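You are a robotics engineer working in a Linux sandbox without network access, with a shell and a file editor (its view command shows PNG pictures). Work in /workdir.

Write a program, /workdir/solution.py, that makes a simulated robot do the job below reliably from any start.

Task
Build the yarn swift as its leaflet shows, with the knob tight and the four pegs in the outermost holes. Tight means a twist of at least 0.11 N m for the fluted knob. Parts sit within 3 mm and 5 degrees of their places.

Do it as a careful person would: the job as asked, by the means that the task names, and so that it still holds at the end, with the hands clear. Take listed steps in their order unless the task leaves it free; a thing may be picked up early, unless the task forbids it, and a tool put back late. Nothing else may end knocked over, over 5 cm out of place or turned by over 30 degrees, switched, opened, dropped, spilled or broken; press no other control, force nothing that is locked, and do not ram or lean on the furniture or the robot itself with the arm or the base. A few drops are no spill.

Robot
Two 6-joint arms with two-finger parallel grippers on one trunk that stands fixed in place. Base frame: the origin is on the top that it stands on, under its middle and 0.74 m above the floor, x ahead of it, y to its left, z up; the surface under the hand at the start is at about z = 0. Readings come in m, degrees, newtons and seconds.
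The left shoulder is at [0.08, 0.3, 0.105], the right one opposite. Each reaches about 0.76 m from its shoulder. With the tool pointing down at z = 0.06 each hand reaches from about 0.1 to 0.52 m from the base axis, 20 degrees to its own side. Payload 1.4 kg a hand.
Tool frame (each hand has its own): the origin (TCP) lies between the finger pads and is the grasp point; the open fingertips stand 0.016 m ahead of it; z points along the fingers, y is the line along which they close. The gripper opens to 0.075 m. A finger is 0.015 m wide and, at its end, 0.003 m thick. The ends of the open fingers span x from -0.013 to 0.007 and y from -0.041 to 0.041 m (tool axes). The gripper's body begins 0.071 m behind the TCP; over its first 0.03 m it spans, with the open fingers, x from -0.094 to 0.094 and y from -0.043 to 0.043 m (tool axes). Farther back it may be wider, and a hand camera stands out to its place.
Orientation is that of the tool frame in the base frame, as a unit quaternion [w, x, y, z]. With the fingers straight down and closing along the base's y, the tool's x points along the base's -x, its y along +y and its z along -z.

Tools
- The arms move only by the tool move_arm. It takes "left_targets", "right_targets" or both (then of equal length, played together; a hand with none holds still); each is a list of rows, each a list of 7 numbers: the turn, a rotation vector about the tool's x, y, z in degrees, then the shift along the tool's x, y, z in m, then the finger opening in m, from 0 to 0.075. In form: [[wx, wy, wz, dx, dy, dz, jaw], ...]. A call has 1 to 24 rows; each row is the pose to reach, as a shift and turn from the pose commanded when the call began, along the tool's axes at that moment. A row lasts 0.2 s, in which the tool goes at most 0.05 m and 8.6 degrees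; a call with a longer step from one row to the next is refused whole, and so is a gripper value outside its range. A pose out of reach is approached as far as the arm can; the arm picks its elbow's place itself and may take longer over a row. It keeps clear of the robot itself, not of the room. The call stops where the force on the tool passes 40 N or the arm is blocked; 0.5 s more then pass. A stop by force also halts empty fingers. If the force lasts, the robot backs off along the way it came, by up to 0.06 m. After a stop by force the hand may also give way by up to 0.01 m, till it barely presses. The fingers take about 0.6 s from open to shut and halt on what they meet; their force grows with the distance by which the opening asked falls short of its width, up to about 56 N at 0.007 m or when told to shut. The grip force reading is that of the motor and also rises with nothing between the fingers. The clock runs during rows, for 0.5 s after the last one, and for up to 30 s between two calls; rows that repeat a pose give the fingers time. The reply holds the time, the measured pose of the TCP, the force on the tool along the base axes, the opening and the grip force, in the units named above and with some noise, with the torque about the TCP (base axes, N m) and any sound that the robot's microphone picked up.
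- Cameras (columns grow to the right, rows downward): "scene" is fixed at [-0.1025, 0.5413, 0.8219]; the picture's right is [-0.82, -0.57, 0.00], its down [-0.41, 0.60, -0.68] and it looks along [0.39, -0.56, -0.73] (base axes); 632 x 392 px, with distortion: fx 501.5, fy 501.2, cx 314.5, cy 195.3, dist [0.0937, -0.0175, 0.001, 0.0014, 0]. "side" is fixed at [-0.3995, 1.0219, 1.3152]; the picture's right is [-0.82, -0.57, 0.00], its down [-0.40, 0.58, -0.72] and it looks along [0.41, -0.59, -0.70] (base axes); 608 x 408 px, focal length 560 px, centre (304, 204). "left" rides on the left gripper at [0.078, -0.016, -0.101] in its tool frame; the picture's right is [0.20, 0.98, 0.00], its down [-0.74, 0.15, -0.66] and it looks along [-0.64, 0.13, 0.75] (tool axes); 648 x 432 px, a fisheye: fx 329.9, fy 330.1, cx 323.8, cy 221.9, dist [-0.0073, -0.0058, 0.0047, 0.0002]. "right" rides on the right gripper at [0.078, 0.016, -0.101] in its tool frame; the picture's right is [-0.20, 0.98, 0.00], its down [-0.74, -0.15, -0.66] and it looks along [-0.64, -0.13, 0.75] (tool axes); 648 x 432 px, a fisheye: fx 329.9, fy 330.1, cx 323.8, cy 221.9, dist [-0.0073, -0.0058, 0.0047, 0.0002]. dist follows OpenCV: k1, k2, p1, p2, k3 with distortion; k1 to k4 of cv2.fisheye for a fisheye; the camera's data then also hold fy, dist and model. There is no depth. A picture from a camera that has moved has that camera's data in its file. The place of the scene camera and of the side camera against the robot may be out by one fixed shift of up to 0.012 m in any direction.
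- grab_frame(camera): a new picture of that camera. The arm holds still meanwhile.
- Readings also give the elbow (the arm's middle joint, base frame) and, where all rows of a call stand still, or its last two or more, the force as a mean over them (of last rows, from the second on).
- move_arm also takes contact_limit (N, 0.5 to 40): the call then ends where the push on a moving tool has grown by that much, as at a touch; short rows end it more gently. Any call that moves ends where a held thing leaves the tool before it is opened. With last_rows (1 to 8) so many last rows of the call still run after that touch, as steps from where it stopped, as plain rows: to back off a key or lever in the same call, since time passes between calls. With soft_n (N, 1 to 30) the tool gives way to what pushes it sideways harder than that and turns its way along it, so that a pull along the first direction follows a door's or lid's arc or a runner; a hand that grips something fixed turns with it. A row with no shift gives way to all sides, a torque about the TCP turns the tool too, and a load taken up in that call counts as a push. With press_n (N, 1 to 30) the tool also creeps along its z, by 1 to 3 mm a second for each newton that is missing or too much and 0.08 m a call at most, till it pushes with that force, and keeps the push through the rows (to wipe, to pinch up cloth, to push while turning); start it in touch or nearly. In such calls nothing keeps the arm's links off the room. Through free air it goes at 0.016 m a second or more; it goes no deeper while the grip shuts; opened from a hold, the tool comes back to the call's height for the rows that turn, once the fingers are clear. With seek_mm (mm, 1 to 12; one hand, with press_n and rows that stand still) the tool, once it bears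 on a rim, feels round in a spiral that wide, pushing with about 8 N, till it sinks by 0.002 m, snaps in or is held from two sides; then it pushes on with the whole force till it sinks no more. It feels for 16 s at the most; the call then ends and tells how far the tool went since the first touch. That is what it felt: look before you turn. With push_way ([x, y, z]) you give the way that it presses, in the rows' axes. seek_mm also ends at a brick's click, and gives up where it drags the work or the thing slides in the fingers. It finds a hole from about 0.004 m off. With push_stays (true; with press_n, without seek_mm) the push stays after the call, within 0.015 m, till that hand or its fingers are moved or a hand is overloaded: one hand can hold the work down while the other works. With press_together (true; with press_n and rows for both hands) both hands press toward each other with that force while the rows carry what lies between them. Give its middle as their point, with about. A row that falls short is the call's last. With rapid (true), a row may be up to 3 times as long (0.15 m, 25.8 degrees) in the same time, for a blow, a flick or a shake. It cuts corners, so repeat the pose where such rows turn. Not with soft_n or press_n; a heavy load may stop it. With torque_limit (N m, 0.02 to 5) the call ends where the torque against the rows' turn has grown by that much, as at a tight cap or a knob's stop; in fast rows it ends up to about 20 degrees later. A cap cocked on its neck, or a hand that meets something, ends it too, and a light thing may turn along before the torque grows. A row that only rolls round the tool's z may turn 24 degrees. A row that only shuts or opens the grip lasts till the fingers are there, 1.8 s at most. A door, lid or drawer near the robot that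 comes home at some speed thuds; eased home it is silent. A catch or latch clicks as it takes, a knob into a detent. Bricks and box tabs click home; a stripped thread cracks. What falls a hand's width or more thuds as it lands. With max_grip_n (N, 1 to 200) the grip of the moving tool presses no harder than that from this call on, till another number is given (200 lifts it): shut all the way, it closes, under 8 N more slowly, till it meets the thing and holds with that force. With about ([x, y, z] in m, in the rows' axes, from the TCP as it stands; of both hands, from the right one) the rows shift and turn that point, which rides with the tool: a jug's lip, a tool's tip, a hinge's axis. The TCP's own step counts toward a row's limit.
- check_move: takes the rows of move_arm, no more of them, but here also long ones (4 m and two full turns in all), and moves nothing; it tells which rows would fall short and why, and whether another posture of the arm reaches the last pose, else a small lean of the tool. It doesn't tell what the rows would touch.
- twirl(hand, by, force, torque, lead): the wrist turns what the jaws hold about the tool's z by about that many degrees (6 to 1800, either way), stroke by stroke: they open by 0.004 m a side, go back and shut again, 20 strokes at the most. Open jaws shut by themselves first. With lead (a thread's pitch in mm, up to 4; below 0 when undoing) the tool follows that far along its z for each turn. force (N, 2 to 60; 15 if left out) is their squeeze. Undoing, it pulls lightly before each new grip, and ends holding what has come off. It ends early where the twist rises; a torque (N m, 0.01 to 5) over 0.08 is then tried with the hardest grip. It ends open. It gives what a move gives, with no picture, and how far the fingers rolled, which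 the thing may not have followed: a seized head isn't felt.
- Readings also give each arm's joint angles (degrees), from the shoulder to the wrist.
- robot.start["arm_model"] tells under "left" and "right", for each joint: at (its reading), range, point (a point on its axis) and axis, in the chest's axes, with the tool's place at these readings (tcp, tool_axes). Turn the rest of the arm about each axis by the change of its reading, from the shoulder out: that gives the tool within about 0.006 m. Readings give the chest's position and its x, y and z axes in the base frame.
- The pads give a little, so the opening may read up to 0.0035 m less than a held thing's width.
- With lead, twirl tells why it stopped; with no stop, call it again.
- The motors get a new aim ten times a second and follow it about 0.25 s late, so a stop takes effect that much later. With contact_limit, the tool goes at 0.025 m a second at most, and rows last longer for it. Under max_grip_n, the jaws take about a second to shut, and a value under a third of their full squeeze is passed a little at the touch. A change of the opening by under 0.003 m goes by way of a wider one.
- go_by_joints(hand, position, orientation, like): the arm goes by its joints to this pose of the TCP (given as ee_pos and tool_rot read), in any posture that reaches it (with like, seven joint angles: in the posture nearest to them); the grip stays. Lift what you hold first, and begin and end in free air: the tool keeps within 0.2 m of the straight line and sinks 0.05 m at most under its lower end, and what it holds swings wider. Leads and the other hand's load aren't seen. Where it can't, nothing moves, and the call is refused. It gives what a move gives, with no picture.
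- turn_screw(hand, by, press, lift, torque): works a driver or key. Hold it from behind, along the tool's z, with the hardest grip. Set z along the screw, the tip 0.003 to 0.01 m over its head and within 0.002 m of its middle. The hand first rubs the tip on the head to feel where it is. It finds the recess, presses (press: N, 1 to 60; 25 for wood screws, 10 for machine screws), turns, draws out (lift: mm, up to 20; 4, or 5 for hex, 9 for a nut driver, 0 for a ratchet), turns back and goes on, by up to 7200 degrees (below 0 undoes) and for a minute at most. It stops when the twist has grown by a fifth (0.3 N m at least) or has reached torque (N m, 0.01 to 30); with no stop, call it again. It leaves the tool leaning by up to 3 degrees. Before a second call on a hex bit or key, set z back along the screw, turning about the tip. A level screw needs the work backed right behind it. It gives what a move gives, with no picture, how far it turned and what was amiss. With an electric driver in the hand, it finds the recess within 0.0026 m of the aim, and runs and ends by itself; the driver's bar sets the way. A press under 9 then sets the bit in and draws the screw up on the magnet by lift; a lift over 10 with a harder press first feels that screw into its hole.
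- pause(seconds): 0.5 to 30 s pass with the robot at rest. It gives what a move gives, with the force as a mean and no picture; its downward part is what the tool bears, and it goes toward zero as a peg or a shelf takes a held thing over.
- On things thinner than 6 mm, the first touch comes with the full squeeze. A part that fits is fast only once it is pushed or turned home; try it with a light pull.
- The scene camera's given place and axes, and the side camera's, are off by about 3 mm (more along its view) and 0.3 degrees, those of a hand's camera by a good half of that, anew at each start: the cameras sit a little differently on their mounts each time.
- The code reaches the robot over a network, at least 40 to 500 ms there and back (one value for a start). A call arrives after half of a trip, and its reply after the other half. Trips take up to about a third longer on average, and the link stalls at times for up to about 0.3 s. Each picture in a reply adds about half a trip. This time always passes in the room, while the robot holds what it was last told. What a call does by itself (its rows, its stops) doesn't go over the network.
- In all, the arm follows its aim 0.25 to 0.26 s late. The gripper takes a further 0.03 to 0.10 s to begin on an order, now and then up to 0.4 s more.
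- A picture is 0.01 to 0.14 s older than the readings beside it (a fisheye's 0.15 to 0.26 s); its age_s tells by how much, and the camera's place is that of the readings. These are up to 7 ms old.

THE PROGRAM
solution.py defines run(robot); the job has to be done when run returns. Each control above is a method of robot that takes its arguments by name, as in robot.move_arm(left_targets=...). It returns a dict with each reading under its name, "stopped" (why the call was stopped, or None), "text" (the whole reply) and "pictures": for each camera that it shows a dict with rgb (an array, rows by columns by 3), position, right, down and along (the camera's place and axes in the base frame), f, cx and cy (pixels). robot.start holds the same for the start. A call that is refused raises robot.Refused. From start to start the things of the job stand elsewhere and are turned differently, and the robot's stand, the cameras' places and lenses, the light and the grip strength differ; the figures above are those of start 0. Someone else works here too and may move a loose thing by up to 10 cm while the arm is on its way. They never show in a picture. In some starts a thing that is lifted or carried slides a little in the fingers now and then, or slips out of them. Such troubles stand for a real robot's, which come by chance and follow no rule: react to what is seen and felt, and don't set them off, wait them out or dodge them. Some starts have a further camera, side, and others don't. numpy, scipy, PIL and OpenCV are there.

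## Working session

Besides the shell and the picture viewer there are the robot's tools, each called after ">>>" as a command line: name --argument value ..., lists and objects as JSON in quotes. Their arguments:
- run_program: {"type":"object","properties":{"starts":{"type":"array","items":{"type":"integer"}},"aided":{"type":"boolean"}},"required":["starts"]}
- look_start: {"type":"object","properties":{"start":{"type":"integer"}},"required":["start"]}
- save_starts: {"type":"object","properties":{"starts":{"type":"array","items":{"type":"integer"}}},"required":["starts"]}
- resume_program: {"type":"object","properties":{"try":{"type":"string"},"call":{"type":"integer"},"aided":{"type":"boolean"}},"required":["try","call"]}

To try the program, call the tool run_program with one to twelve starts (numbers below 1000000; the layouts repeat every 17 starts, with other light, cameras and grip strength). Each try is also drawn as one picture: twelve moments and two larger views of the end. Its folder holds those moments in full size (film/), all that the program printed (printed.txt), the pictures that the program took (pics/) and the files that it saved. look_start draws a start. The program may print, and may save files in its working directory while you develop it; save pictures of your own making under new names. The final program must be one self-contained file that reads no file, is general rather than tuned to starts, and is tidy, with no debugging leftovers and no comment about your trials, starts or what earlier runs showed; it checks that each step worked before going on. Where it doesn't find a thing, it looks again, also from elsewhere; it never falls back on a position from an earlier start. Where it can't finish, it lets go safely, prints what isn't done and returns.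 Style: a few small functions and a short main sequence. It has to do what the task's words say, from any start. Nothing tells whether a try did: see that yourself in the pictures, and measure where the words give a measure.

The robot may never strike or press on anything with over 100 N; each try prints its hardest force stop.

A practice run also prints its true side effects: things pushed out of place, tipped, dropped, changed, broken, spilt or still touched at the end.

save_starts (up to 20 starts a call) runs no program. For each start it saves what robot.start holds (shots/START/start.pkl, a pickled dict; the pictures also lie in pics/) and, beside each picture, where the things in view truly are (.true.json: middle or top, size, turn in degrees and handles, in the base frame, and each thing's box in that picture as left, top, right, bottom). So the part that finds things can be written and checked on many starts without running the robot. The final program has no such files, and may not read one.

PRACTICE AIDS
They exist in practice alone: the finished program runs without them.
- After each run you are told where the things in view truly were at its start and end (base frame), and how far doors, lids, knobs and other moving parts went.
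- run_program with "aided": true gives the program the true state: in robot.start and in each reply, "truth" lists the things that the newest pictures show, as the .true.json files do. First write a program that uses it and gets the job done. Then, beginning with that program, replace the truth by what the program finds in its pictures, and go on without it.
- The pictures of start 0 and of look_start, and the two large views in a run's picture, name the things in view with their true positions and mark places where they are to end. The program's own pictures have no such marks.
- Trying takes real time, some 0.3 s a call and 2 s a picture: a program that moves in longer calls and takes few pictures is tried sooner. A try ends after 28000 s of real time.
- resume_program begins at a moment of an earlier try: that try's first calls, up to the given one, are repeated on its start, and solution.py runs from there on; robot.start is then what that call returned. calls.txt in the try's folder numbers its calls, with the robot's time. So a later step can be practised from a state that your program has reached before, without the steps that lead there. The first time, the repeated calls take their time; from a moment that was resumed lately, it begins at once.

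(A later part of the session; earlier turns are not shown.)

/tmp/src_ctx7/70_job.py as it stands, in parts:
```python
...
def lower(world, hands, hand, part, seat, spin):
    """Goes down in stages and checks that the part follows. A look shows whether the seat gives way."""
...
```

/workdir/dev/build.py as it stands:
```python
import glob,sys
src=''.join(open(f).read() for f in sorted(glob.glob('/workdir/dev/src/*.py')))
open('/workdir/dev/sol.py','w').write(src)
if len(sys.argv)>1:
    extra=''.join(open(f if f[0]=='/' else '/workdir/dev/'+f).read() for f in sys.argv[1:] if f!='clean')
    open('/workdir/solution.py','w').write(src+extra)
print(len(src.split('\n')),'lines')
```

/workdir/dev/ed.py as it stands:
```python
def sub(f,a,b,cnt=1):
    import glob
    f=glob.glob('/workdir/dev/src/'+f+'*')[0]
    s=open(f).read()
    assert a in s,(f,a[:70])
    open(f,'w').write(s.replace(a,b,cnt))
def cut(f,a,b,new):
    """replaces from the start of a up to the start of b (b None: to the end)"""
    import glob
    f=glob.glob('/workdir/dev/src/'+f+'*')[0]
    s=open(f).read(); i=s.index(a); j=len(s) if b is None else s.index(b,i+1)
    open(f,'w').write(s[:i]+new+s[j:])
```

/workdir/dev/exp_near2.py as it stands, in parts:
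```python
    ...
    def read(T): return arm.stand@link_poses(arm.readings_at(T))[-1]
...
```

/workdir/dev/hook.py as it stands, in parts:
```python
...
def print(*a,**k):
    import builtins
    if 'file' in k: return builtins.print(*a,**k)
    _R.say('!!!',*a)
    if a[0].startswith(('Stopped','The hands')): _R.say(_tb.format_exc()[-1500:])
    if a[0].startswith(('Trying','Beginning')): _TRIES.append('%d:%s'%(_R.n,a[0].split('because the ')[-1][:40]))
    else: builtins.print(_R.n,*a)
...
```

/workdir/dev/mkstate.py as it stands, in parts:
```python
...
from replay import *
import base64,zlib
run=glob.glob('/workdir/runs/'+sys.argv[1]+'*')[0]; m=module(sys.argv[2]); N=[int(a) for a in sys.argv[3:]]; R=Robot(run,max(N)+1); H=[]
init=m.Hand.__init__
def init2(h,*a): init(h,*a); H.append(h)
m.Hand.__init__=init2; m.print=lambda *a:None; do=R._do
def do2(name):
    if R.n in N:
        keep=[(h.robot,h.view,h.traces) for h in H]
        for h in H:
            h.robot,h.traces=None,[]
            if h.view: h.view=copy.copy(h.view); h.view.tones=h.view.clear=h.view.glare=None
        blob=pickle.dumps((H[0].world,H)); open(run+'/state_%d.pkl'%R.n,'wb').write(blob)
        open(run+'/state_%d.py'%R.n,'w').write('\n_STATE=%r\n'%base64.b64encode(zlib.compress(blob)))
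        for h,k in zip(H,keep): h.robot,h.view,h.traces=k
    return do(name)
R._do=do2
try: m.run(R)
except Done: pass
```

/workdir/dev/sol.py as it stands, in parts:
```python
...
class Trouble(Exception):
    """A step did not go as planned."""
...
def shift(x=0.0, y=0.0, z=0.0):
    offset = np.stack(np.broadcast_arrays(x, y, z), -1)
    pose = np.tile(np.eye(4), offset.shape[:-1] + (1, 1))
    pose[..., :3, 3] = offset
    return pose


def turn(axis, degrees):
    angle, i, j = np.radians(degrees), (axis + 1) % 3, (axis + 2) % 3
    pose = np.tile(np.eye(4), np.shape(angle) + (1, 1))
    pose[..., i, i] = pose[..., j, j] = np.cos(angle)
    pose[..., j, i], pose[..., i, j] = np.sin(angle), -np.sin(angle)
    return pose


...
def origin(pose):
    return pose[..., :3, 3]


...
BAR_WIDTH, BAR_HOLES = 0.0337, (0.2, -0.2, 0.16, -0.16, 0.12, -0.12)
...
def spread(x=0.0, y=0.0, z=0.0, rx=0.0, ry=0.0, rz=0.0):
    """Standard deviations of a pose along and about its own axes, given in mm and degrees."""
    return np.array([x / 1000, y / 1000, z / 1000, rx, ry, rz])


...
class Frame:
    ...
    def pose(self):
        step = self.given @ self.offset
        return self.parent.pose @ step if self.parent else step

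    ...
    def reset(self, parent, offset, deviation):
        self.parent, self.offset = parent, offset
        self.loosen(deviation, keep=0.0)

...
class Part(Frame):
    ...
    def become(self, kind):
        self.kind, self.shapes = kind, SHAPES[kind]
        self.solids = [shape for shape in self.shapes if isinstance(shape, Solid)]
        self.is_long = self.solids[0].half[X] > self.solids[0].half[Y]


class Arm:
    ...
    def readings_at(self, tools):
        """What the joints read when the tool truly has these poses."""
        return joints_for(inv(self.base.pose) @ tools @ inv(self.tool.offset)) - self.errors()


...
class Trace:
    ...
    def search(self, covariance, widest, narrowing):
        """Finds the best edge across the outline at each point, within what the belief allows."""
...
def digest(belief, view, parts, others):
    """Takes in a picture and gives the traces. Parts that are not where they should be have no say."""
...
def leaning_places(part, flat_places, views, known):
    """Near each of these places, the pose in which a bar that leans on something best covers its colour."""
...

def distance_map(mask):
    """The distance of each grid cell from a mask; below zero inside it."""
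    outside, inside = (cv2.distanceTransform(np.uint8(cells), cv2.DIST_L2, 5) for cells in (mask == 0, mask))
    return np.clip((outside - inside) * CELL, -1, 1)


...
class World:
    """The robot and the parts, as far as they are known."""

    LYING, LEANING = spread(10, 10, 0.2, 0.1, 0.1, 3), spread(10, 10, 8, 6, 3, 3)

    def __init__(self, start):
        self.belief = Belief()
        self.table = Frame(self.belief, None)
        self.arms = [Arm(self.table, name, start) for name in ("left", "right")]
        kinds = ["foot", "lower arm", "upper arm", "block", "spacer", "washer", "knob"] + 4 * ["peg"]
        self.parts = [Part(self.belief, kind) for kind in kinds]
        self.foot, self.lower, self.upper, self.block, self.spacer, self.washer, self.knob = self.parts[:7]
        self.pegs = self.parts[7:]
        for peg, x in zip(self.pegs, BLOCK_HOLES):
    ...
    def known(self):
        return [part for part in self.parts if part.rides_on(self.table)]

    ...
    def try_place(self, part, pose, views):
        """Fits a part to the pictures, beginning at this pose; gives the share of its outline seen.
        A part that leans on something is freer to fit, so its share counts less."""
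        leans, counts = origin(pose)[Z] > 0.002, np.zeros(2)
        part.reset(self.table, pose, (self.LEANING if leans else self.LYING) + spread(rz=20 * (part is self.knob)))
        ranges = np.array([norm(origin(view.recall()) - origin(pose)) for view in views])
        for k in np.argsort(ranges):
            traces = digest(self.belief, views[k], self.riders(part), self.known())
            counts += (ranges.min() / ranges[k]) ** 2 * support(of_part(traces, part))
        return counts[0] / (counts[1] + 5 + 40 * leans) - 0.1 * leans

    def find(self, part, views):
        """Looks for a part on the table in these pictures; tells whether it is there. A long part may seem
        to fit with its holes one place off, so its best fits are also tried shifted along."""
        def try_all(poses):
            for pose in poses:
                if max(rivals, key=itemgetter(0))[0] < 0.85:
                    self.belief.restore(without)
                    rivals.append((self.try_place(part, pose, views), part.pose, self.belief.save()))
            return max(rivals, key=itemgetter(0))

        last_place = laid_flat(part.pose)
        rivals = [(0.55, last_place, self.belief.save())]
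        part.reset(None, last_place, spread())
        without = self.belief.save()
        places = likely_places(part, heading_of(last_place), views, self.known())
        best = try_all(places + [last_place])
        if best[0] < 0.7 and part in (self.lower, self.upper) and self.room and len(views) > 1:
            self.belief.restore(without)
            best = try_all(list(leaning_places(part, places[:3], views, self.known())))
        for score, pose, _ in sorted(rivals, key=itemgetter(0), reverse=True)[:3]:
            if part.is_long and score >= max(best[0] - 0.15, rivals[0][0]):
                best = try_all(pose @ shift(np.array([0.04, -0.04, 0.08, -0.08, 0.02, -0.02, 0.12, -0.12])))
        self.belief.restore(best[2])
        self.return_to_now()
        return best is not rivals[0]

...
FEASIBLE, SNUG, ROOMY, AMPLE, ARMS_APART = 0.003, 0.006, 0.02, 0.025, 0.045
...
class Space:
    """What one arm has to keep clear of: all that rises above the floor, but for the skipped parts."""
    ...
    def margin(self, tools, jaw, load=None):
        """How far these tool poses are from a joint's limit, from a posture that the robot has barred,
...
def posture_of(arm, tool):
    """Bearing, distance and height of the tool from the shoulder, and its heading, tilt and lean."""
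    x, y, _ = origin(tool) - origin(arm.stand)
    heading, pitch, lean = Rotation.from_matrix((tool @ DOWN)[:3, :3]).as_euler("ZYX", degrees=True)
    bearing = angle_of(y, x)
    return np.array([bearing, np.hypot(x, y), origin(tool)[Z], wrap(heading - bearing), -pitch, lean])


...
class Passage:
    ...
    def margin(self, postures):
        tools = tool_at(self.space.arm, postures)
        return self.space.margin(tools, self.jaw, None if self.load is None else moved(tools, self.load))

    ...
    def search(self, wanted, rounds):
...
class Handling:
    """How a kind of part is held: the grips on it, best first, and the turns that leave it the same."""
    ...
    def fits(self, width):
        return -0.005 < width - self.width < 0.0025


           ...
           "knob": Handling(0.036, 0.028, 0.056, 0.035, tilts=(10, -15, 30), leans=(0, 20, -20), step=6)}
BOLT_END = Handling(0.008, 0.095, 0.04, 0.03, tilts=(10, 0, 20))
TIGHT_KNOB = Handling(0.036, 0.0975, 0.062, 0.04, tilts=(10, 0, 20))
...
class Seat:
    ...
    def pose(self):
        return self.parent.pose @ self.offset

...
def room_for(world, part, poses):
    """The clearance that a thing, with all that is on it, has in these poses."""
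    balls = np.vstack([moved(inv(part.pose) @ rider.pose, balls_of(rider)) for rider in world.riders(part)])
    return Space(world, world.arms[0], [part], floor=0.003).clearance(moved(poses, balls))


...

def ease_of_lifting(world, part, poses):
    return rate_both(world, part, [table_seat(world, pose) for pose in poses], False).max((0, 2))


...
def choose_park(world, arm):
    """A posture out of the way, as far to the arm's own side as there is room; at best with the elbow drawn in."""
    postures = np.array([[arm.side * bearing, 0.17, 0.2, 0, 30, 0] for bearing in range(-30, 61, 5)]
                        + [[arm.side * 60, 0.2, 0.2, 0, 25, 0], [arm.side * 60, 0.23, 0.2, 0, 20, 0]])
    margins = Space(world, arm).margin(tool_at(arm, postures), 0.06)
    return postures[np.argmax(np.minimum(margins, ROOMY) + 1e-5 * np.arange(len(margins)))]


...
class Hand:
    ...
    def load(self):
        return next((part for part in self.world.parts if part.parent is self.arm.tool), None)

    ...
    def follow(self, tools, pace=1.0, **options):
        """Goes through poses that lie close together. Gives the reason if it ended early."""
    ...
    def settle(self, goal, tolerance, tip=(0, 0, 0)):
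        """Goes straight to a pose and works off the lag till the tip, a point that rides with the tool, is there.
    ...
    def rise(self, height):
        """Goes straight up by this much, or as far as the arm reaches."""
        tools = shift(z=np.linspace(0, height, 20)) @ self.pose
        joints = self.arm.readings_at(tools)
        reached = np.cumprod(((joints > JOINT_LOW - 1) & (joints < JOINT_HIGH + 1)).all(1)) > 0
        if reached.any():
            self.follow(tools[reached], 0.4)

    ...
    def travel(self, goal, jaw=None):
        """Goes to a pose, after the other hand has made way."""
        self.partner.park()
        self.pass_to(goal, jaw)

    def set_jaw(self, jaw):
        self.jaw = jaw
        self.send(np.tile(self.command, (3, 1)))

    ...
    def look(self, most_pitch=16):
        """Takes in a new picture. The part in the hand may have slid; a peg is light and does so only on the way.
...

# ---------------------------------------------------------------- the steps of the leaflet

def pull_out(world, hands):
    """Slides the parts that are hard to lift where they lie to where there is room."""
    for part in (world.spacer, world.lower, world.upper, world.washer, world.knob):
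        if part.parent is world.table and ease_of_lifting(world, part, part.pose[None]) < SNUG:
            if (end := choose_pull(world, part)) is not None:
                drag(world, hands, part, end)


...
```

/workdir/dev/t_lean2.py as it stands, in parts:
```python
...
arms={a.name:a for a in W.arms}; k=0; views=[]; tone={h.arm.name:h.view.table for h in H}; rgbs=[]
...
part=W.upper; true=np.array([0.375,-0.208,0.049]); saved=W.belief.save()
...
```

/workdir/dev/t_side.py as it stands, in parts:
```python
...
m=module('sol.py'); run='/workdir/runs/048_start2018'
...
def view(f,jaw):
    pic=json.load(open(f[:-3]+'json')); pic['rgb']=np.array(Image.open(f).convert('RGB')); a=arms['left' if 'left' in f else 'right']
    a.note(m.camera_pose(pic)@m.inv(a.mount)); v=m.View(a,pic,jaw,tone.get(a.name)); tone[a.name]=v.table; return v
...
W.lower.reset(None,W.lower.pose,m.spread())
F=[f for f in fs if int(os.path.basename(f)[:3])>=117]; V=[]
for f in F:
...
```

```bash
cd /workdir/dev; export OMP_NUM_THREADS=1 OPENBLAS_NUM_THREADS=1; python - <<'E'
from ed import *
sub('40','''def distance_map(mask):
''','''ON_ITS_SIDE = shift(0, -0.01, BAR_WIDTH / 2) @ turn(X, -90)


def is_on_its_side(pose):
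    return pose[Z, Z] < 0.5


def distance_map(mask):
''')
sub('40','''    LYING, LEANING = spread(10, 10, 0.2, 0.1, 0.1, 3), spread(10, 10, 8, 6, 3, 3)
''','''    LYING, LEANING = spread(10, 10, 0.2, 0.1, 0.1, 3), spread(10, 10, 8, 6, 3, 3)
    STANDING = spread(10, 0.2, 10, 0.1, 3, 0.1)
''')
sub('40','''        A part that leans on something is freer to fit, so its share counts less."""
        leans, counts = origin(pose)[Z] > 0.002, np.zeros(2)
        part.reset(self.table, pose, (self.LEANING if leans else self.LYING) + spread(rz=20 * (part is self.knob)))
''','''        A bar that leans on something or stands on its narrow side fits more easily, so its share counts less."""
        stands, counts = is_on_its_side(pose), np.zeros(2)
        leans = origin(pose)[Z] > 0.002 and not stands
        deviation = self.STANDING if stands else self.LEANING if leans else self.LYING
        part.reset(self.table, pose, deviation + spread(rz=20 * (part is self.knob)))
''')
sub('40','''(counts[1] + 5 + 40 * leans) - 0.1 * leans
''','''(counts[1] + 5 + 40 * leans) - 0.1 * leans - 0.08 * stands
''')
sub('40','''            best = try_all(list(leaning_places(part, places[:3], views, self.known())))
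''','''            best = try_all(list(leaning_places(part, places[:3], views, self.known())))
            if best is rivals[0] and len(views) > 2:
                best = try_all([place @ turn(Z, yaw) @ ON_ITS_SIDE for place in places[:2] for yaw in (0, 180)])
''')
sub('50','''BOLT_END = ''','''TIPPING = Handling(0.02, 0.031, 0.05, 0.05, (0.04, -0.04, 0.08, -0.08, 0.13, -0.13), step=180)
BOLT_END = ''')
sub('50','''def ease_of_lifting(''','''def plan_tipping(world, bar):
    """The arm and its poses, in the axes of a bar that stands on its narrow side: above the bar, at the grip,
    leaning it over where it has room to fall, and drawn out."""
    place, shares = bar.pose @ inv(ON_ITS_SIDE), np.linspace(0, 1, 5)
    aside = max(np.arange(5) * 0.015, key=lambda y: room_for(world, bar, place @ shift(0, [y, y - 0.027])).min())
    leaning = shift(0, aside * shares - 0.01, 0.004 * shares) @ turn(X, 44 * shares) @ shift(0, 0.01)
    grips = (TIPPING.turns[:, None] @ TIPPING.grips).reshape(-1, 1, 4, 4)
    ways = np.hstack([shift(z=TIPPING.lift) @ grips, leaning @ grips, leaning[-1] @ grips @ shift(z=-0.04)])
    margins = np.array([Space(world, arm, [bar], floor=0.003).margin(place @ ways, TIPPING.opening).min(1)
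                        for arm in world.arms])
    a, g = np.unravel_index(np.argmax(np.minimum(margins, ROOMY) - np.tile(TIPPING.dislike, 2) / 4), margins.shape)
    if margins[a, g] < FEASIBLE:
        raise Trouble(f"there is no room to tip the {bar.kind} over")
    return world.arms[a], inv(ON_ITS_SIDE) @ ways[g]


def ease_of_lifting(''')
sub('70','''# ---------------------------------------------------------------- the steps of the leaflet
''','''def tip_over(world, hands, bar):
    """Lays down a bar that has fallen on its narrow side, with its holes upward."""
    arm, way = plan_tipping(world, bar)
    hand = hands[arm]
    hand.travel(bar.pose @ way[0], TIPPING.opening)
    hand.look()
    hand.settle(bar.pose @ way[1], 0.002)
    hand.set_jaw(0.0)
    if TIPPING.fits(hand.width):
        hand.follow(bar.pose @ way[1:-1], 0.3)
    hand.set_jaw(hand.width + 0.012)
    hand.follow([hand.pose @ shift(z=-0.04)], 0.3)
    hand.rise(0.03)
    bar.reset(None, bar.pose, spread())
    search(hand, bar, [], origin(bar.pose))


# ---------------------------------------------------------------- the steps of the leaflet
''')
sub('70','''    for part in (world.spacer, world.lower, world.upper, world.washer, world.knob):
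        if part.parent is world.table and ease''','''    for part in (world.spacer, world.lower, world.upper, world.washer, world.knob):
        if is_on_its_side(part.pose):
            tip_over(world, hands, part)
        if part.parent is world.table and ease''')
sub('70','''    hand.follow([hand.pose @ shift(z=-0.04)], 0.3)
''','''    hand.follow(hand.pose @ shift(z=[-0.02, -0.04]), 0.3)
''')
E
python build.py; python lint.py
python - <<'E'
s=open('t_side.py').read()
s=s[:s.index('F=[f for')]+'''
import base64,zlib
F=[f for f in fs if 101<=int(os.path.basename(f)[:3])<=107]
W.lower.reset(W.table,m.shift(0.4066,0.3053)@m.turn(2,-20),m.spread(3,3,0.2,0.1,0.1,1))
for f in F: m.digest(W.belief,view(f,0.06),W.known(),W.known())
W.lower.reset(None,m.shift(0.38,0.27)@m.turn(2,-40),m.spread())
open('/tmp/side_state.py','w').write('\\n_STATE=%r\\n'%base64.b64encode(zlib.compress(pickle.dumps((W,[])))))
W,V,F=pickle.load(open('/tmp/side.pkl','rb'))
for p in W.parts: p.become(p.kind)
for a in W.arms: a.park=m.choose_park(W,a)
t=time.time(); print(W.find(W.lower,V[:3]),W.lower.pose,time.time()-t)
arm,way=m.plan_tipping(W,W.lower); print(arm.name); T=W.lower.pose@way
for t in T: print(m.origin(t),m.posture_of(arm,t),arm.readings_at(t))
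print(m.Space(W,arm,[W.lower]).margin(T,0.032))
'''
open('t_side3.py','w').write(s)
E
(python t_lean2.py "[[0,1,2],[0,1,2,3],[1,2,3],[2,3,4],[0,1,2,3,4,5]]" > /tmp/lean.txt 2>&1 &) ; python t_side3.py; cat /tmp/lean.txt; cat exp_step.py
```

```text
2062 lines
unused top run
long function find 27
foot True [ 0.3618  0.0095 -0.    ]
lower arm True [ 0.4066  0.3053 -0.    ]
upper arm True [ 0.3485 -0.3753 -0.    ]
block True [0.3873 0.1505 0.    ]
spacer True [ 0.1564 -0.2224 -0.    ]
washer True [ 0.4349 -0.1349  0.    ]
knob True [ 0.1384 -0.0777 -0.0001]
True [[ 0.7369 -0.0001  0.676   0.2041]
 [-0.676   0.      0.7369  0.4184]
 [-0.0001 -1.     -0.0001  0.0168]
 [ 0.      0.      0.      1.    ]] 18.28451919555664
left
[0.3067 0.3378 0.081 ] [  8.7207   0.2496   0.081  -51.2516  19.994   -0.0057] [ 11.6627  -5.3016 119.8531  58.3408 -17.1983  47.7854]
[0.3067 0.3378 0.031 ] [  8.721    0.2495   0.031  -51.2519  19.994   -0.0057] [ 11.67    -2.165  128.7532  46.3062 -17.1998  47.7928]
[0.3025 0.3333 0.0333] [  7.8276   0.2448   0.0333 -54.3312  19.6117  11.681 ] [  6.0027 -11.3348 137.7912  37.13    -9.0008  44.2939]
[0.2983 0.3287 0.0345] [  6.8771   0.24     0.0345 -57.1721  18.4833  23.2591] [ -1.0507 -19.0945 146.3556  28.4047   1.0254  41.2648]
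[0.2942 0.3242 0.0344] [  5.9021   0.2354   0.0344 -59.6456  16.6641  34.6411] [ -9.3908 -24.6414 154.4134  19.5687  12.8534  38.9103]
[0.2902 0.3199 0.0332] [  4.9407   0.2311   0.0332 -61.6609  14.2381  45.7748] [-18.4829 -26.736  161.9589   9.3276  26.028   37.6101]
[0.2625 0.3099 0.0603] [  2.8015   0.2027   0.0603 -59.5217  14.2381  45.7748] [-25.6769 -37.856  158.9716  26.6206  30.5056  31.1401]
[0.025  0.0165 0.0158 0.0142 0.0121 0.0093 0.0184]


def run(robot):
    import pickle
    world = World(robot.start); hand = Hand(robot, world, world.arms[0]); arm = hand.arm; out = []
    hand.jaw = 0.0
    def note(tag):
        out.append((tag, hand.command.copy(), arm.joints.copy(), origin(link_poses(hand.command)[-1]), origin(link_poses(arm.joints)[-1])))
    for posture in ([-5, 0.45, 0.18, 9, 30, 0], [-20, 0.25, 0.18, 25, 20, 0]):
        goal = tool_at(arm, posture)
        for rows in (2, 12, 0):
            hand.pass_by([np.add(posture, [5, -0.03, 0.03, 0, 0, 0])]); hand.pass_by([posture]); note('arrive')
            for k in range(15):
                if rows: hand.send(np.tile(hand.command, (rows, 1)))
                else: hand.send(arm.readings_at(shift(z=np.array([0.003, 0.003, 0, 0])) @ goal))
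                note('h')
    pickle.dump(out, open('steps.pkl', 'wb'))
    hand.jaw = 0.06; hand.pass_by([[-20, 0.25, 0.22, 0, 10, 0]])
    rng = np.random.default_rng(0); res = []
    while len(res) < 900:
        near_trunk = len(res) % 3 == 2
        p = np.array([rng.uniform(-100, -60), rng.uniform(0.15, 0.34), 0, 0, 0, 0] if near_trunk else [rng.uniform(-80, 40), rng.uniform(0.08, 0.19), 0, 0, 0, 0])
        p[2:] = rng.uniform([0.018, -110, -20, -3], [0.22, 110, 32, 3])
        j = joints_for(inv(arm.stand) @ tool_at(arm, p))
        if np.isnan(j).any() or (j < JOINT_LOW).any() or (j > JOINT_HIGH).any(): continue
        m = Space(world, arm).margin(tool_at(arm, p)[None], 0.06)[0]
        if m < -0.012 or (m > 0.0249 and rng.random() < 0.8): continue
        mid = p.copy(); mid[1] = 0.25 if not near_trunk else p[1]; mid[0] = p[0] + 30 * near_trunk
        steps = inv(link_poses(hand.command)[-1]) @ inv(arm.stand) @ tool_at(arm, [mid, p])
        r = robot.check_move(left_targets=[[*np.roll(to_twist(s), 3).tolist(), 0.06] for s in steps])
        res.append((p, r['text']))
    pickle.dump((robot.start, res), open('probe.pkl', 'wb'))
```

```bash
cd /workdir; cmp solution.py dev/versions/final_v12.py && echo same; wc -l solution.py; cat /tmp/lean.txt 2>/dev/null | tail; ls dev dev/src; ls -d /workdir/*/ | head -30; ps aux | grep python | head
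```

```text
same
2013 solution.py
dev:
ba0.py
ba7.pkl
base.py
build.py
cal7.txt
col.py
ed.py
em0.py
exp.py
exp_base.py
exp_body.py
exp_catch.py
exp_k.py
exp_l.py
exp_near.py
exp_near2.py
exp_near3.py
exp_p.py
exp_step.py
fing.py
fit0.py
geo.py
hook.py
kin0.py
lay.py
lint.py
mask_left.npy
mask_right.npy
mkstate.py
mont.py
off.py
poses7.pkl
replay.py
resume.py
sol.py
src
t1.py
t2.py
t_al.py
t_b90.py
t_b91.py
t_b92.py
t_b93.py
t_b94.py
t_b95.py
t_base.py
t_base2.py
t_base3.py
t_base4.py
t_clean.py
t_det.py
t_dry.py
t_ev.py
t_fr.py
t_fr2.py
t_fs.py
t_fs2.py
t_gap.py
t_gap2.py
t_gl.py
t_hold.py
t_hook.py
t_ins.py
t_l5.py
t_l5b.py
t_lean.py
t_lean2.py
t_lf.py
t_miss.py
t_mv.py
t_near.py
t_osc.py
t_osc2.py
t_peg.py
t_peg2.py
t_peg3.py
t_pl.py
t_px.py
t_r.py
t_red.py
t_rm.py
t_room.py
t_rooms.py
t_sag.py
t_seq.py
t_show.py
t_side.py
t_side2.py
t_side3.py
t_sl.py
t_slid.py
t_st.py
t_x.py
t_y.py
t_z.py
tr.sh
versions
vis.py

dev/src:
10_geometry.py
20_filter.py
30_vision.py
40_search.py
50_plan.py
60_motion.py
70_job.py
/workdir/dev/
/workdir/pics/
/workdir/runs/
/workdir/shots/
/workdir/start0/
agent    17644  0.0  0.0   4320  2588 ?        S    13:23   0:00 grep python
```

```bash
cd /workdir/dev; python build.py >/dev/null; diff <(cat versions/final_v12.py) sol.py; python lint.py; cat resume.py; cat hook.py | head -60; nproc
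```

```text
692a693,699
> ON_ITS_SIDE = shift(0, -0.01, BAR_WIDTH / 2) @ turn(X, -90)
> 
> 
> def is_on_its_side(pose):
>     return pose[Z, Z] < 0.5
> 
> 
761a769
>     STANDING = spread(10, 0.2, 10, 0.1, 3, 0.1)
795,797c803,807
<         A part that leans on something is freer to fit, so its share counts less."""
<         leans, counts = origin(pose)[Z] > 0.002, np.zeros(2)
<         part.reset(self.table, pose, (self.LEANING if leans else self.LYING) + spread(rz=20 * (part is self.knob)))
---
>         A bar that leans on something or stands on its narrow side fits more easily, so its share counts less."""
>         stands, counts = is_on_its_side(pose), np.zeros(2)
>         leans = origin(pose)[Z] > 0.002 and not stands
>         deviation = self.STANDING if stands else self.LEANING if leans else self.LYING
>         part.reset(self.table, pose, deviation + spread(rz=20 * (part is self.knob)))
802c812
<         return counts[0] / (counts[1] + 5 + 40 * leans) - 0.1 * leans
---
>         return counts[0] / (counts[1] + 5 + 40 * leans) - 0.1 * leans - 0.08 * stands
822a833,834
>             if best is rivals[0] and len(views) > 2:
>                 best = try_all([place @ turn(Z, yaw) @ ON_ITS_SIDE for place in places[:2] for yaw in (0, 180)])
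1114a1127
> TIPPING = Handling(0.02, 0.031, 0.05, 0.05, (0.04, -0.04, 0.08, -0.08, 0.13, -0.13), step=180)
1305a1319,1334
> def plan_tipping(world, bar):
>     """The arm and its poses, in the axes of a bar that stands on its narrow side: above the bar, at the grip,
>     leaning it over where it has room to fall, and drawn out."""
>     place, shares = bar.pose @ inv(ON_ITS_SIDE), np.linspace(0, 1, 5)
>     aside = max(np.arange(5) * 0.015, key=lambda y: room_for(world, bar, place @ shift(0, [y, y - 0.027])).min())
>     leaning = shift(0, aside * shares - 0.01, 0.004 * shares) @ turn(X, 44 * shares) @ shift(0, 0.01)
>     grips = (TIPPING.turns[:, None] @ TIPPING.grips).reshape(-1, 1, 4, 4)
>     ways = np.hstack([shift(z=TIPPING.lift) @ grips, leaning @ grips, leaning[-1] @ grips @ shift(z=-0.04)])
>     margins = np.array([Space(world, arm, [bar], floor=0.003).margin(place @ ways, TIPPING.opening).min(1)
>                         for arm in world.arms])
>     a, g = np.unravel_index(np.argmax(np.minimum(margins, ROOMY) - np.tile(TIPPING.dislike, 2) / 4), margins.shape)
>     if margins[a, g] < FEASIBLE:
>         raise Trouble(f"there is no room to tip the {bar.kind} over")
>     return world.arms[a], inv(ON_ITS_SIDE) @ ways[g]
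> 
> 
1848a1878,1894
> def tip_over(world, hands, bar):
>     """Lays down a bar that has fallen on its narrow side, with its holes upward."""
>     arm, way = plan_tipping(world, bar)
>     hand = hands[arm]
>     hand.travel(bar.pose @ way[0], TIPPING.opening)
>     hand.look()
>     hand.settle(bar.pose @ way[1], 0.002)
>     hand.set_jaw(0.0)
>     if TIPPING.fits(hand.width):
>         hand.follow(bar.pose @ way[1:-1], 0.3)
>     hand.set_jaw(hand.width + 0.012)
>     hand.follow(hand.pose @ shift(z=[-0.02, -0.04]), 0.3)
>     hand.rise(0.03)
>     bar.reset(None, bar.pose, spread())
>     search(hand, bar, [], origin(bar.pose))
> 
> 
1853a1900,1901
>         if is_on_its_side(part.pose):
>             tip_over(world, hands, part)
unused top run
long function find 27

def _restore(robot):
    import pickle,base64,zlib,io
    class U(pickle.Unpickler):
        def find_class(s,mod,name): return globals()[name] if mod=='sol' else super().find_class(mod,name)
    W,H=U(io.BytesIO(zlib.decompress(base64.b64decode(_STATE)))).load()
    for h in H: h.robot=robot
    for p in W.parts: p.become(p.kind)
    W.setbacks=0
    return W,H
def _run(robot): _experiment(*_restore(robot))


# ================================================================ development hook
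import pickle as _pickle, time as _time, traceback as _tb, inspect as _inspect
_KIND={'swift foot':'foot','thick spacer':'spacer','nylon washer':'washer','lower swift arm':'lower arm','upper swift arm':'upper arm','swift peg':'peg','fluted knob':'knob','peg block':'block'}
_MID={'foot':0.045,'spacer':0.011,'washer':0.004,'lower arm':0.01,'upper arm':0.01,'peg':0.0627,'knob':0.013,'block':0.012}
class _Limit(BaseException): pass
class _Rec:
    def __init__(s,robot):
        s.robot,s.start,s.Refused,s.log,s.n,s.last,s.truth=robot,robot.start,robot.Refused,[],0,robot.start,None
        s.f=open('trace.txt','w'); s.t0=_time.time()
    def _do(s,name,kw):
        if s.n>850 or _time.time()-s.t0>3600: raise _Limit('call limit')
        r=getattr(s.robot,name)(**kw); s.n+=1
        s.log.append((name,kw,{k:({c:{a:b for a,b in p.items() if a!='rgb'} for c,p in v.items()} if k=='pictures' else v) for k,v in r.items()}))
        if name=='move_arm': s.last=r
        else: s.truth=r.get('truth')
        return r
    def move_arm(s,**kw): return s._do('move_arm',kw)
    def grab_frame(s,**kw): return s._do('grab_frame',kw)
    def say(s,*a): print('%3d %5.0f'%(s.n,s.last.get('time_s',0)),*a,file=s.f,flush=True)
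_v=lambda x,k=1000,f='%.1f':'['+' '.join(f%(k*a) for a in np.ravel(x))+']'
def _where(): return '>'.join([f.function for f in _inspect.stack(0)[2:9] if f.function in('survey','search','pick','drag','align','slide_down','plug_in','check_seat','recover','turn_knob','park','travel','settle','set_jaw','rise')][::-1])
_send,_look,_run,_pick,_put,_find,_recover=Hand.send,Hand.look,run,pick,put,World.find,recover
def _send2(h,joints,**o):
    r=_send(h,joints,**o); R=h.robot; n=h.arm.name; L=R.last
    extra=[l for l in L['text'].split('\n') if any(w in l for w in ('leant','sound','heard','reach','thud','click','crack'))]
    R.say(n[0],_where(),len(joints),'tcp',_v(origin(h.pose)),'lag',_v(joints[-1]-h.arm.joints,1),'miss',_v(origin(link_poses(h.arm.joints)[-1])-origin(link_poses(joints[-1]-h.bias)[-1])),'w %.1f'%(1000*h.width),*(['tq',_v(L[n+'_wrist_torque'],1,'%.2f')] if 'knob' in _where() else []),r or '',*extra)
    return r
def _errors(h,parts):
    out=[]
    for p in parts:
        c=apply(p.pose,[[0,0,_MID[p.kind]]])[0]; T=[t for t in h.robot.truth or [] if _KIND.get(t['name'])==p.kind]
        if T:
            t=min(T,key=lambda t:norm(c-t['centre'])); out.append('%s err %s tilt %.1f/%s'%(p.kind,_v(c-t['centre']),np.degrees(np.arccos(min(1,p.pose[2,2]))),t.get('tilt'))+(' yaw %.1f'%(wrap(2*(heading_of(p.pose)-t['yaw']))/2) if 'arm' in p.kind else ''))
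    return out
def _look2(h,**k):
    W=h.world; W.debug=None; _look(h,**k); T=h.traces
    sh=' '.join('%s%s%d/%d'%(p.kind[:3],'*' if p is h.load else '',100*share(of_part(T,p)),support(of_part(T,p))[1]) for p in W.parts if of_part(T,p))
    P=[p for p in dict.fromkeys(_FOCUS) if p.rides_on(W.table) and p is not W.table]
    ex=[]
    if h.load:
        ex=[W.debug or '','inhand',_v(origin(h.load.offset))]
        if _SEAT: ex+=['off',_v(origin(h.load.pose)-origin(_SEAT[0].pose))]
    h.robot.say('  LOOK',_where(),sh,*ex,*_errors(h,P))
_FOCUS=[];_SEAT=[];_TRIES=[]
def _pick2(hand,part,grip):
    _FOCUS[:]=[part]; _SEAT[:]=[]
    hand.robot.say('=== PICK',part.kind,hand.arm.name,_v(origin(part.pose)),'posture',_v(posture_of(hand.arm,part.pose@grip),1,'%.2f')); return _pick(hand,part,grip)
def _put2(hand,part,seat):
    _FOCUS[:]=[part,seat.parent]; _SEAT[:]=[seat]
    hand.robot.say('=== PUT',part.kind,hand.arm.name,_v(origin(seat.pose)),'posture',_v(posture_of(hand.arm,seat.pose@inv(part.offset)),1,'%.2f')); return _put(hand,part,seat)
_drag=drag
def drag(world,hands,part,end):
    _FOCUS[:]=[part]; _SEAT[:]=[]; _R.say('=== DRAG',part.kind,_v(origin(part.pose)),'by',_v(to_twist(inv(part.pose)@end)*[1000,1000,1000,1,1,1],1)); return _drag(world,hands,part,end)
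_choose_site=choose_site
def choose_site(W):
    _U[:]=[]; s=_choose_site(W); _R.say('  SITE %.2f/%d'%(min(_U or [0]),len(_U)),_v(origin(s)-origin(W.foot.pose))); return s
_U=[]; _site_unease=site_unease
def site_unease(W,site):
2
```

```bash
cd /workdir/dev; cat src/70_job.py
```

```text
# ---------------------------------------------------------------- taking and putting

def grasp(hand, part, grip, handling):
    hand.travel(shift(z=handling.lift) @ part.pose @ grip, handling.opening)
    for height, tolerance in ((0.025, 0.003), (0, 0.001)):
        watch(hand, part)
        hand.settle(shift(z=height) @ part.pose @ grip, tolerance)
    hand.set_jaw(0.0)
    if not handling.fits(hand.width):
        raise Trouble(f"the grip on the {part.kind} is {1000 * hand.width:.0f} mm wide")


def release(hand, opening, rise):
    """Takes the strain off the arm, opens the fingers and goes up."""
    hand.glide(hand.pose)
    hand.bias = np.zeros(6)
    hand.set_jaw(opening)
    hand.rise(rise)


def pick(hand, part, grip):
    world, handling, tool = hand.world, HANDLING[part.kind], hand.arm.tool
    grasp(hand, part, grip, handling)
    raised = shift(z=handling.lift) @ part.pose @ grip
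    part.attach(tool)
    part.jostle(spread(0.7, 2, 0.5, 1, 1, 2))
    part.loosen(spread(rz=15 * (part is world.knob)))
    world.belief.observe(tool, part, grip, spread(0, 0.3, 0, 0.5 * (part.kind != "peg"), 0, 0.5 * (handling is BAR)))
    hand.settle(raised, 0.004)
    hand.look()
    check_hold(hand)


def tool_above(part, seat, height):
    """The pose of the tool that holds a part this high above a seat."""
    return shift(z=height) @ seat.pose @ inv(part.offset)


def offset_from(seat, part):
    return origin(inv(seat.pose) @ part.pose)


def align(hand, part, seat, tolerance):
    """Looks and corrects, till the part is just above the entry of its seat."""
    for k in range(5):
        watch(hand, seat.parent)
        miss = norm(offset_from(seat, part)[:2])
        above = 0.006 if miss < 0.01 else 0.012
        hand.settle(tool_above(part, seat, seat.entry + above), tolerance, origin(part.offset))
        if k and miss < 0.001 + 2 * tolerance:
            return
    raise Trouble(f"the {part.kind} does not come in line with its place")


def lower_to(hand, goal, seat, tilt=0.1):
    """Lowers the part in the hand, and sees how high above its seat it has stayed."""
    hand.glide(goal, 0.25)
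    expect_play(hand.world, hand.world.base_of(seat.parent), tilt)
    hand.look(most_pitch=4)
    check_hold(hand)
    return offset_from(seat, hand.load)[Z]


def wiggle(seed):
    """Small shifts and rocking turns about a point in a part, which swell and fade."""
    time = np.linspace(0, 2 * np.pi, 25)
    phases = np.random.default_rng(seed).uniform(0, 2 * np.pi, (5, 1))
    x, y, yaw, roll, pitch = np.sin(np.outer([2.3, 1.7, 2.5, 1, 1.3], time) + phases) * np.sin(time / 2) ** 0.4
    rocking = turn(Z, 3 * yaw) @ turn(X, 3 * roll) @ turn(Y, 3 * pitch)
    return shift(0.006 * x, 0.006 * y, 0.015) @ rocking @ shift(z=-0.015)


def slide_down(hand, part, seat):
    """Lowers a part stroke by stroke. Where it catches, the hand wiggles it. A ring slides the last bit by itself."""
    height, catches = offset_from(seat, part)[Z], 0
    low_enough = {"spacer": 0.007, "washer": 0.007, "knob": 0.001}.get(part.kind, 0.0035)
    while catches < 9:
        before, aim = height, height - 0.014 if height > 0.017 else -0.003
        height = lower_to(hand, tool_above(part, seat, aim), seat)
        if aim < 0 and height < low_enough:
            return
        if height > before - 0.004:
            hand.follow(tool_above(part, seat.moved(wiggle(catches)), max(height - 0.008, -0.003)), 0.3)
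            height, catches = offset_from(seat, part)[Z], catches + 1
    raise Trouble(f"the {part.kind} does not go down")


def plug_in(hand, peg, seat):
    """Sets a peg in its hole. If it stands on the rim instead, the touch shows how far off the aim was:
    the tip lies where the line of sight to it meets the rim's level."""
    aim = seat
    for _ in range(4):
        align(hand, peg, aim, 0.0005)
        if (lower_to(hand, tool_above(peg, aim, 0.006), seat, tilt=2) < 0.011
                and lower_to(hand, shift(z=-0.008) @ hand.pose, seat, tilt=2) < 0.0055):
            return
        tip, eye = offset_from(seat, peg), origin(inv(seat.pose) @ hand.pose @ hand.arm.mount)
        tip = eye + (tip - eye) * (seat.entry - eye[Z]) / (tip[Z] - eye[Z])
        aim = aim.moved(shift(*np.clip(-0.7 * tip[:2], -0.002, 0.002)))
        hand.rise(0.025)
    raise Trouble("the peg does not find its hole")


def put(hand, part, seat):
    hand.travel(tool_above(part, seat, seat.hover))
    if seat.parent is hand.world.table:
        hand.glide(tool_above(part, seat, -0.003), 0.2)
    elif part.kind == "peg":
        plug_in(hand, part, seat)
    else:
        align(hand, part, seat, 0.001)
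        slide_down(hand, part, seat)
    release(hand, HANDLING[part.kind].opening, seat.hover)
    check_seat(hand, part, seat)


def check_seat(hand, part, seat):
    """Sees that a part which was let go sits in its place."""
    world, on_table = hand.world, seat.parent is hand.world.table
    part.reset(seat.parent, seat.offset, world.LYING if on_table else spread(0.5, 0.5, 3, 1.5, 1.5, 3))
    expect_play(world, world.base_of(part))
    hand.look()
    miss = to_twist(inv(seat.offset) @ part.offset)
    if not hand.saw(part, 0.3) or miss[Z] > 0.003 or norm(miss[3:5]) > 6:
        raise Trouble(f"the {part.kind} does not sit in its place")
    if not on_table:
        world.belief.observe(part, seat.parent, seat.offset, spread(0.3, 0.3, 0.3, 1, 1))


def recover(hand, part, top):
    """After a failed step the hand rises to this height; if it has lost the part, it looks for it."""
    handling = HANDLING[part.kind]
    held = hand.load is part and handling.fits(hand.width)
    missed = hand.jaw == 0 and part.kind != "peg" and hand.width < (0.002 if hand.saw(part) else 0.012)
    lost = not held and (hand.load is part or missed)
    if lost:
        part.reset(None, part.pose, spread())
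    if not held:
        hand.set_jaw(handling.opening)
    if top > origin(hand.pose)[Z]:
        hand.rise(top - origin(hand.pose)[Z])
    expect_play(hand.world, hand.world.foot, tilt=4 if lost else 0.1)
    if lost:
        search(hand, part, [], origin(part.pose))


def bring(world, hands, part, goals):
    """Takes a part to one of these seats, by way of a stopover if need be; with no seats, puts it down."""
    failures = in_this_grip = 0
    for _ in range(20):
        arm, grip, seat, spin = plan_move(world, part, goals if in_this_grip < 3 else [], failures)
        hand, taking = hands[arm], part.parent is not arm.tool
        start = seat_of(part) if taking else seat.moved(spin)
        top = origin(start.pose @ grip)[Z] + start.hover + 0.01
        try:
            if taking:
                pick(hand, part, grip)
            else:
                put(hand, part, start)
                if seat in goals or not goals:
                    return
        except Trouble as trouble:
            print(f"Trying again, because {trouble}.")
            failures, in_this_grip = failures + 1, in_this_grip + 1
            recover(hand, part, top)
        in_this_grip *= hand.load is part
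        if failures > 8:
            break
    raise Trouble(f"the {part.kind} could not be put in its place")


def drag(world, hands, part, end):
    """Slides a thing along the table to a pose. The hand bears most of the weight of the heavy foot."""
    margin, arm, handling, grip = plan_drag(world, part, end)
    if margin < 0:
        raise Trouble(f"there is no room to slide the {part.kind}")
    hand, relief = hands[arm], 0.018 if part is world.foot else 0.004
    try:
        grasp(hand, part, grip, handling)
        hand.follow(shift(z=relief) @ slides(part.pose, end[None])[:, 0] @ grip, 0.2)
        part.reset(world.table, laid_flat(hand.pose @ inv(grip)), world.LYING)
    finally:
        release(hand, handling.opening, handling.lift)
    watch(hand, part)


def tip_over(world, hands, bar):
    """Lays down a bar that has fallen on its narrow side, with its holes upward."""
    arm, way = plan_tipping(world, bar)
    hand = hands[arm]
    hand.travel(bar.pose @ way[0], TIPPING.opening)
    hand.look()
    hand.settle(bar.pose @ way[1], 0.002)
    hand.set_jaw(0.0)
    if TIPPING.fits(hand.width):
        hand.follow(bar.pose @ way[1:-1], 0.3)
    hand.set_jaw(hand.width + 0.012)
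    hand.follow(hand.pose @ shift(z=[-0.02, -0.04]), 0.3)
    hand.rise(0.03)
    bar.reset(None, bar.pose, spread())
    search(hand, bar, [], origin(bar.pose))


# ---------------------------------------------------------------- the steps of the leaflet

def pull_out(world, hands):
    """Slides the parts that are hard to lift where they lie to where there is room."""
    for part in (world.spacer, world.lower, world.upper, world.washer, world.knob):
        if is_on_its_side(part.pose):
            tip_over(world, hands, part)
        if part.parent is world.table and ease_of_lifting(world, part, part.pose[None]) < SNUG:
            if (end := choose_pull(world, part)) is not None:
                drag(world, hands, part, end)


def make_room(world, hands):
    """Moves the foot and the small parts, if the steps to come would be cramped. Gives the foot's site."""
    site = choose_site(world)
    for part in (world.washer, world.knob):
        if not world.upper.rides_on(world.foot) and (places := better_places(world, part, site)):
            bring(world, hands, part, places)
    if not stands_at(world, site):
        if world.lower.rides_on(world.foot):
            drag(world, hands, world.foot, site)
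        else:
            bring(world, hands, world.foot, [table_seat(world, site)])
    return site


def stack(world, hands, part):
    pull_out(world, hands)
    site = world.foot.pose if part is world.spacer else make_room(world, hands)
    bring(world, hands, part, [bolt_seat(world, part, heading_of(site))])


PITCH, KNOB_SEATED, KNOB_OPENING = 0.00125, 0.0775, 0.058
WRIST_GIVE, FIRM_TWIST = 5.7, 0.4  # degrees for each N m, and N m


def plan_stroke(world):
    """The arm, the grip and the headings of the longest roomy stroke that turns the knob clockwise."""
    headings, best = np.arange(360, -360, -5), (0,)
    for arm in world.arms:
        space = Space(world, arm, [world.foot], floor=0.07)
        for tilt in (5, 10, 0, 15, 20, 25):
            grip = shift(z=0.1) @ turn(Y, -tilt) @ DOWN
            tools = shift(*origin(world.foot.pose)) @ turn(Z, headings) @ grip
            margins = np.minimum(space.margin(tools, 0.06), space.margin(shift(z=0.03) @ tools, 0.06))
            for degrees in (180, 120, 60):
                windows = np.lib.stride_tricks.sliding_window_view(margins, degrees // 5 + 1).min(1)
                score = min(windows.max(), 0.012) * (1 + degrees / 180)
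                if score > best[0]:
                    best = score, arm, grip, headings[np.argmax(windows):][:degrees // 5 + 1]
    if best[0] < FEASIBLE:
        raise Trouble("no hand can turn the knob")
    return best[1:]


def turn_knob(hand, grip, headings):
    """One stroke and back. Gives the twist at its end, as told by the lag of the soft wrist."""
    knob = hand.world.knob

    def tools(headings):
        return shift(*origin(knob.pose)[:2]) @ turn(Z, headings) @ grip

    def heading():
        return headings[0] + 20 - (headings[0] + 20 - heading_of(hand.pose @ inv(grip))) % 360

    watch(hand, knob)
    hand.settle(tools(headings[0]), 0.0015)
    hand.set_jaw(0.0)
    if not HANDLING["knob"].fits(hand.width):
        raise Trouble("the knob is not in the hand")
    begin = heading()
    if hand.follow(tools(headings), 0.8, torque_limit=0.2):
        hand.follow(tools([heading() - 5]), 0.3)
    twist, turned = (hand.command - hand.bias - hand.arm.joints)[5] / WRIST_GIVE, heading() - begin
    knob.offset = knob.offset @ turn(Z, turned) @ shift(z=PITCH * turned / 360)
    knob.loosen(spread(0.1, 0.1, 0.5, 0, 0, 10))
    hand.set_jaw(KNOB_OPENING)
    if twist < FIRM_TWIST:
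        hand.follow(tools(np.r_[heading(), headings[headings > heading()][::-1]]))
    return twist


def tighten_knob(world, hands):
    """Turns the knob down stroke by stroke, till it sits on the washer and takes a firm twist."""
    for _ in range(4):
        if not world.knob.rides_on(world.foot):
            stack(world, hands, world.knob)
        arm, grip, headings = plan_stroke(world)
        hand = hands[arm]
        try:
            hand.travel(shift(*origin(world.knob.pose)[:2], 0.03) @ turn(Z, headings[0]) @ grip, KNOB_OPENING)
            for _ in range(3000 // (headings[0] - headings[-1])):
                if turn_knob(hand, grip, headings) >= FIRM_TWIST:
                    hand.rise(0.03)
                    watch(hand, world.knob)
                    if origin(world.knob.offset)[Z] > KNOB_SEATED + 0.003:
                        raise Trouble("the knob sticks before it is down")
                    return
        except Trouble as trouble:
            print(f"Trying again, because {trouble}.")
            recover(hand, world.knob, 0.13)
    raise Trouble("the knob does not get tight")


def set_pegs(world, hands):
    """Fills the outermost holes, sharing out the pegs so that the moves are roomy."""
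    for _ in pegs_to_do(world)[0]:
        make_room(world, hands)
        pegs, holes = pegs_to_do(world)
        direct, _ = rate_pegs(world, pegs, holes)
        rows, columns = linear_sum_assignment(unease(np.maximum(direct, 0)))
        k = np.argmax(direct[rows, columns])
        bring(world, hands, pegs[rows[k]], [holes[columns[k]]])
    if pegs_to_do(world)[0]:
        raise Trouble("a peg is not in its hole")


def put_down(world, hands):
    for hand in hands.values():
        if hand.load:
            bring(world, hands, hand.load, [])


def attempt(world, hands, step):
    """Does a step. If it fails and no part is lost, it is begun anew with empty hands."""
    for tries_left in (2, 1, 0):
        try:
            return step(world, hands)
        except Trouble as trouble:
            if not tries_left or len(world.known()) < len(world.parts):
                raise
            print(f"Beginning the step anew, because {trouble}.")
            world.setbacks += 1
            put_down(world, hands)


def let_go(world, hands):
    """Puts down what a hand still holds and takes both hands away."""
    for action in [lambda: put_down(world, hands)] + [hand.park for hand in hands.values()]:
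        try:
            action()
        except Exception as trouble:
            print(f"The hands are not clear, because {trouble}.")


STEPS = {"finding the parts": survey,
         "the spacer": lambda world, hands: stack(world, hands, world.spacer),
         "the lower arm": lambda world, hands: stack(world, hands, world.lower),
         "the upper arm": lambda world, hands: stack(world, hands, world.upper),
         "the washer": lambda world, hands: stack(world, hands, world.washer),
         "the knob": tighten_knob,
         "the pegs": set_pegs}


def run(robot):
    world, left_to_do = World(robot.start), list(STEPS)
    hands = {arm: Hand(robot, world, arm) for arm in world.arms}
    left, right = hands.values()
    left.partner, right.partner = right, left
    try:
        while left_to_do:
            attempt(world, hands, STEPS[left_to_do[0]])
            del left_to_do[0]
        print("The yarn swift is built.")
    except Exception as trouble:  # whatever the cause, the hands still have to let go
        print(f"Stopped, because {trouble}. Not done: {', '.join(left_to_do)}.")
    let_go(world, hands)
```

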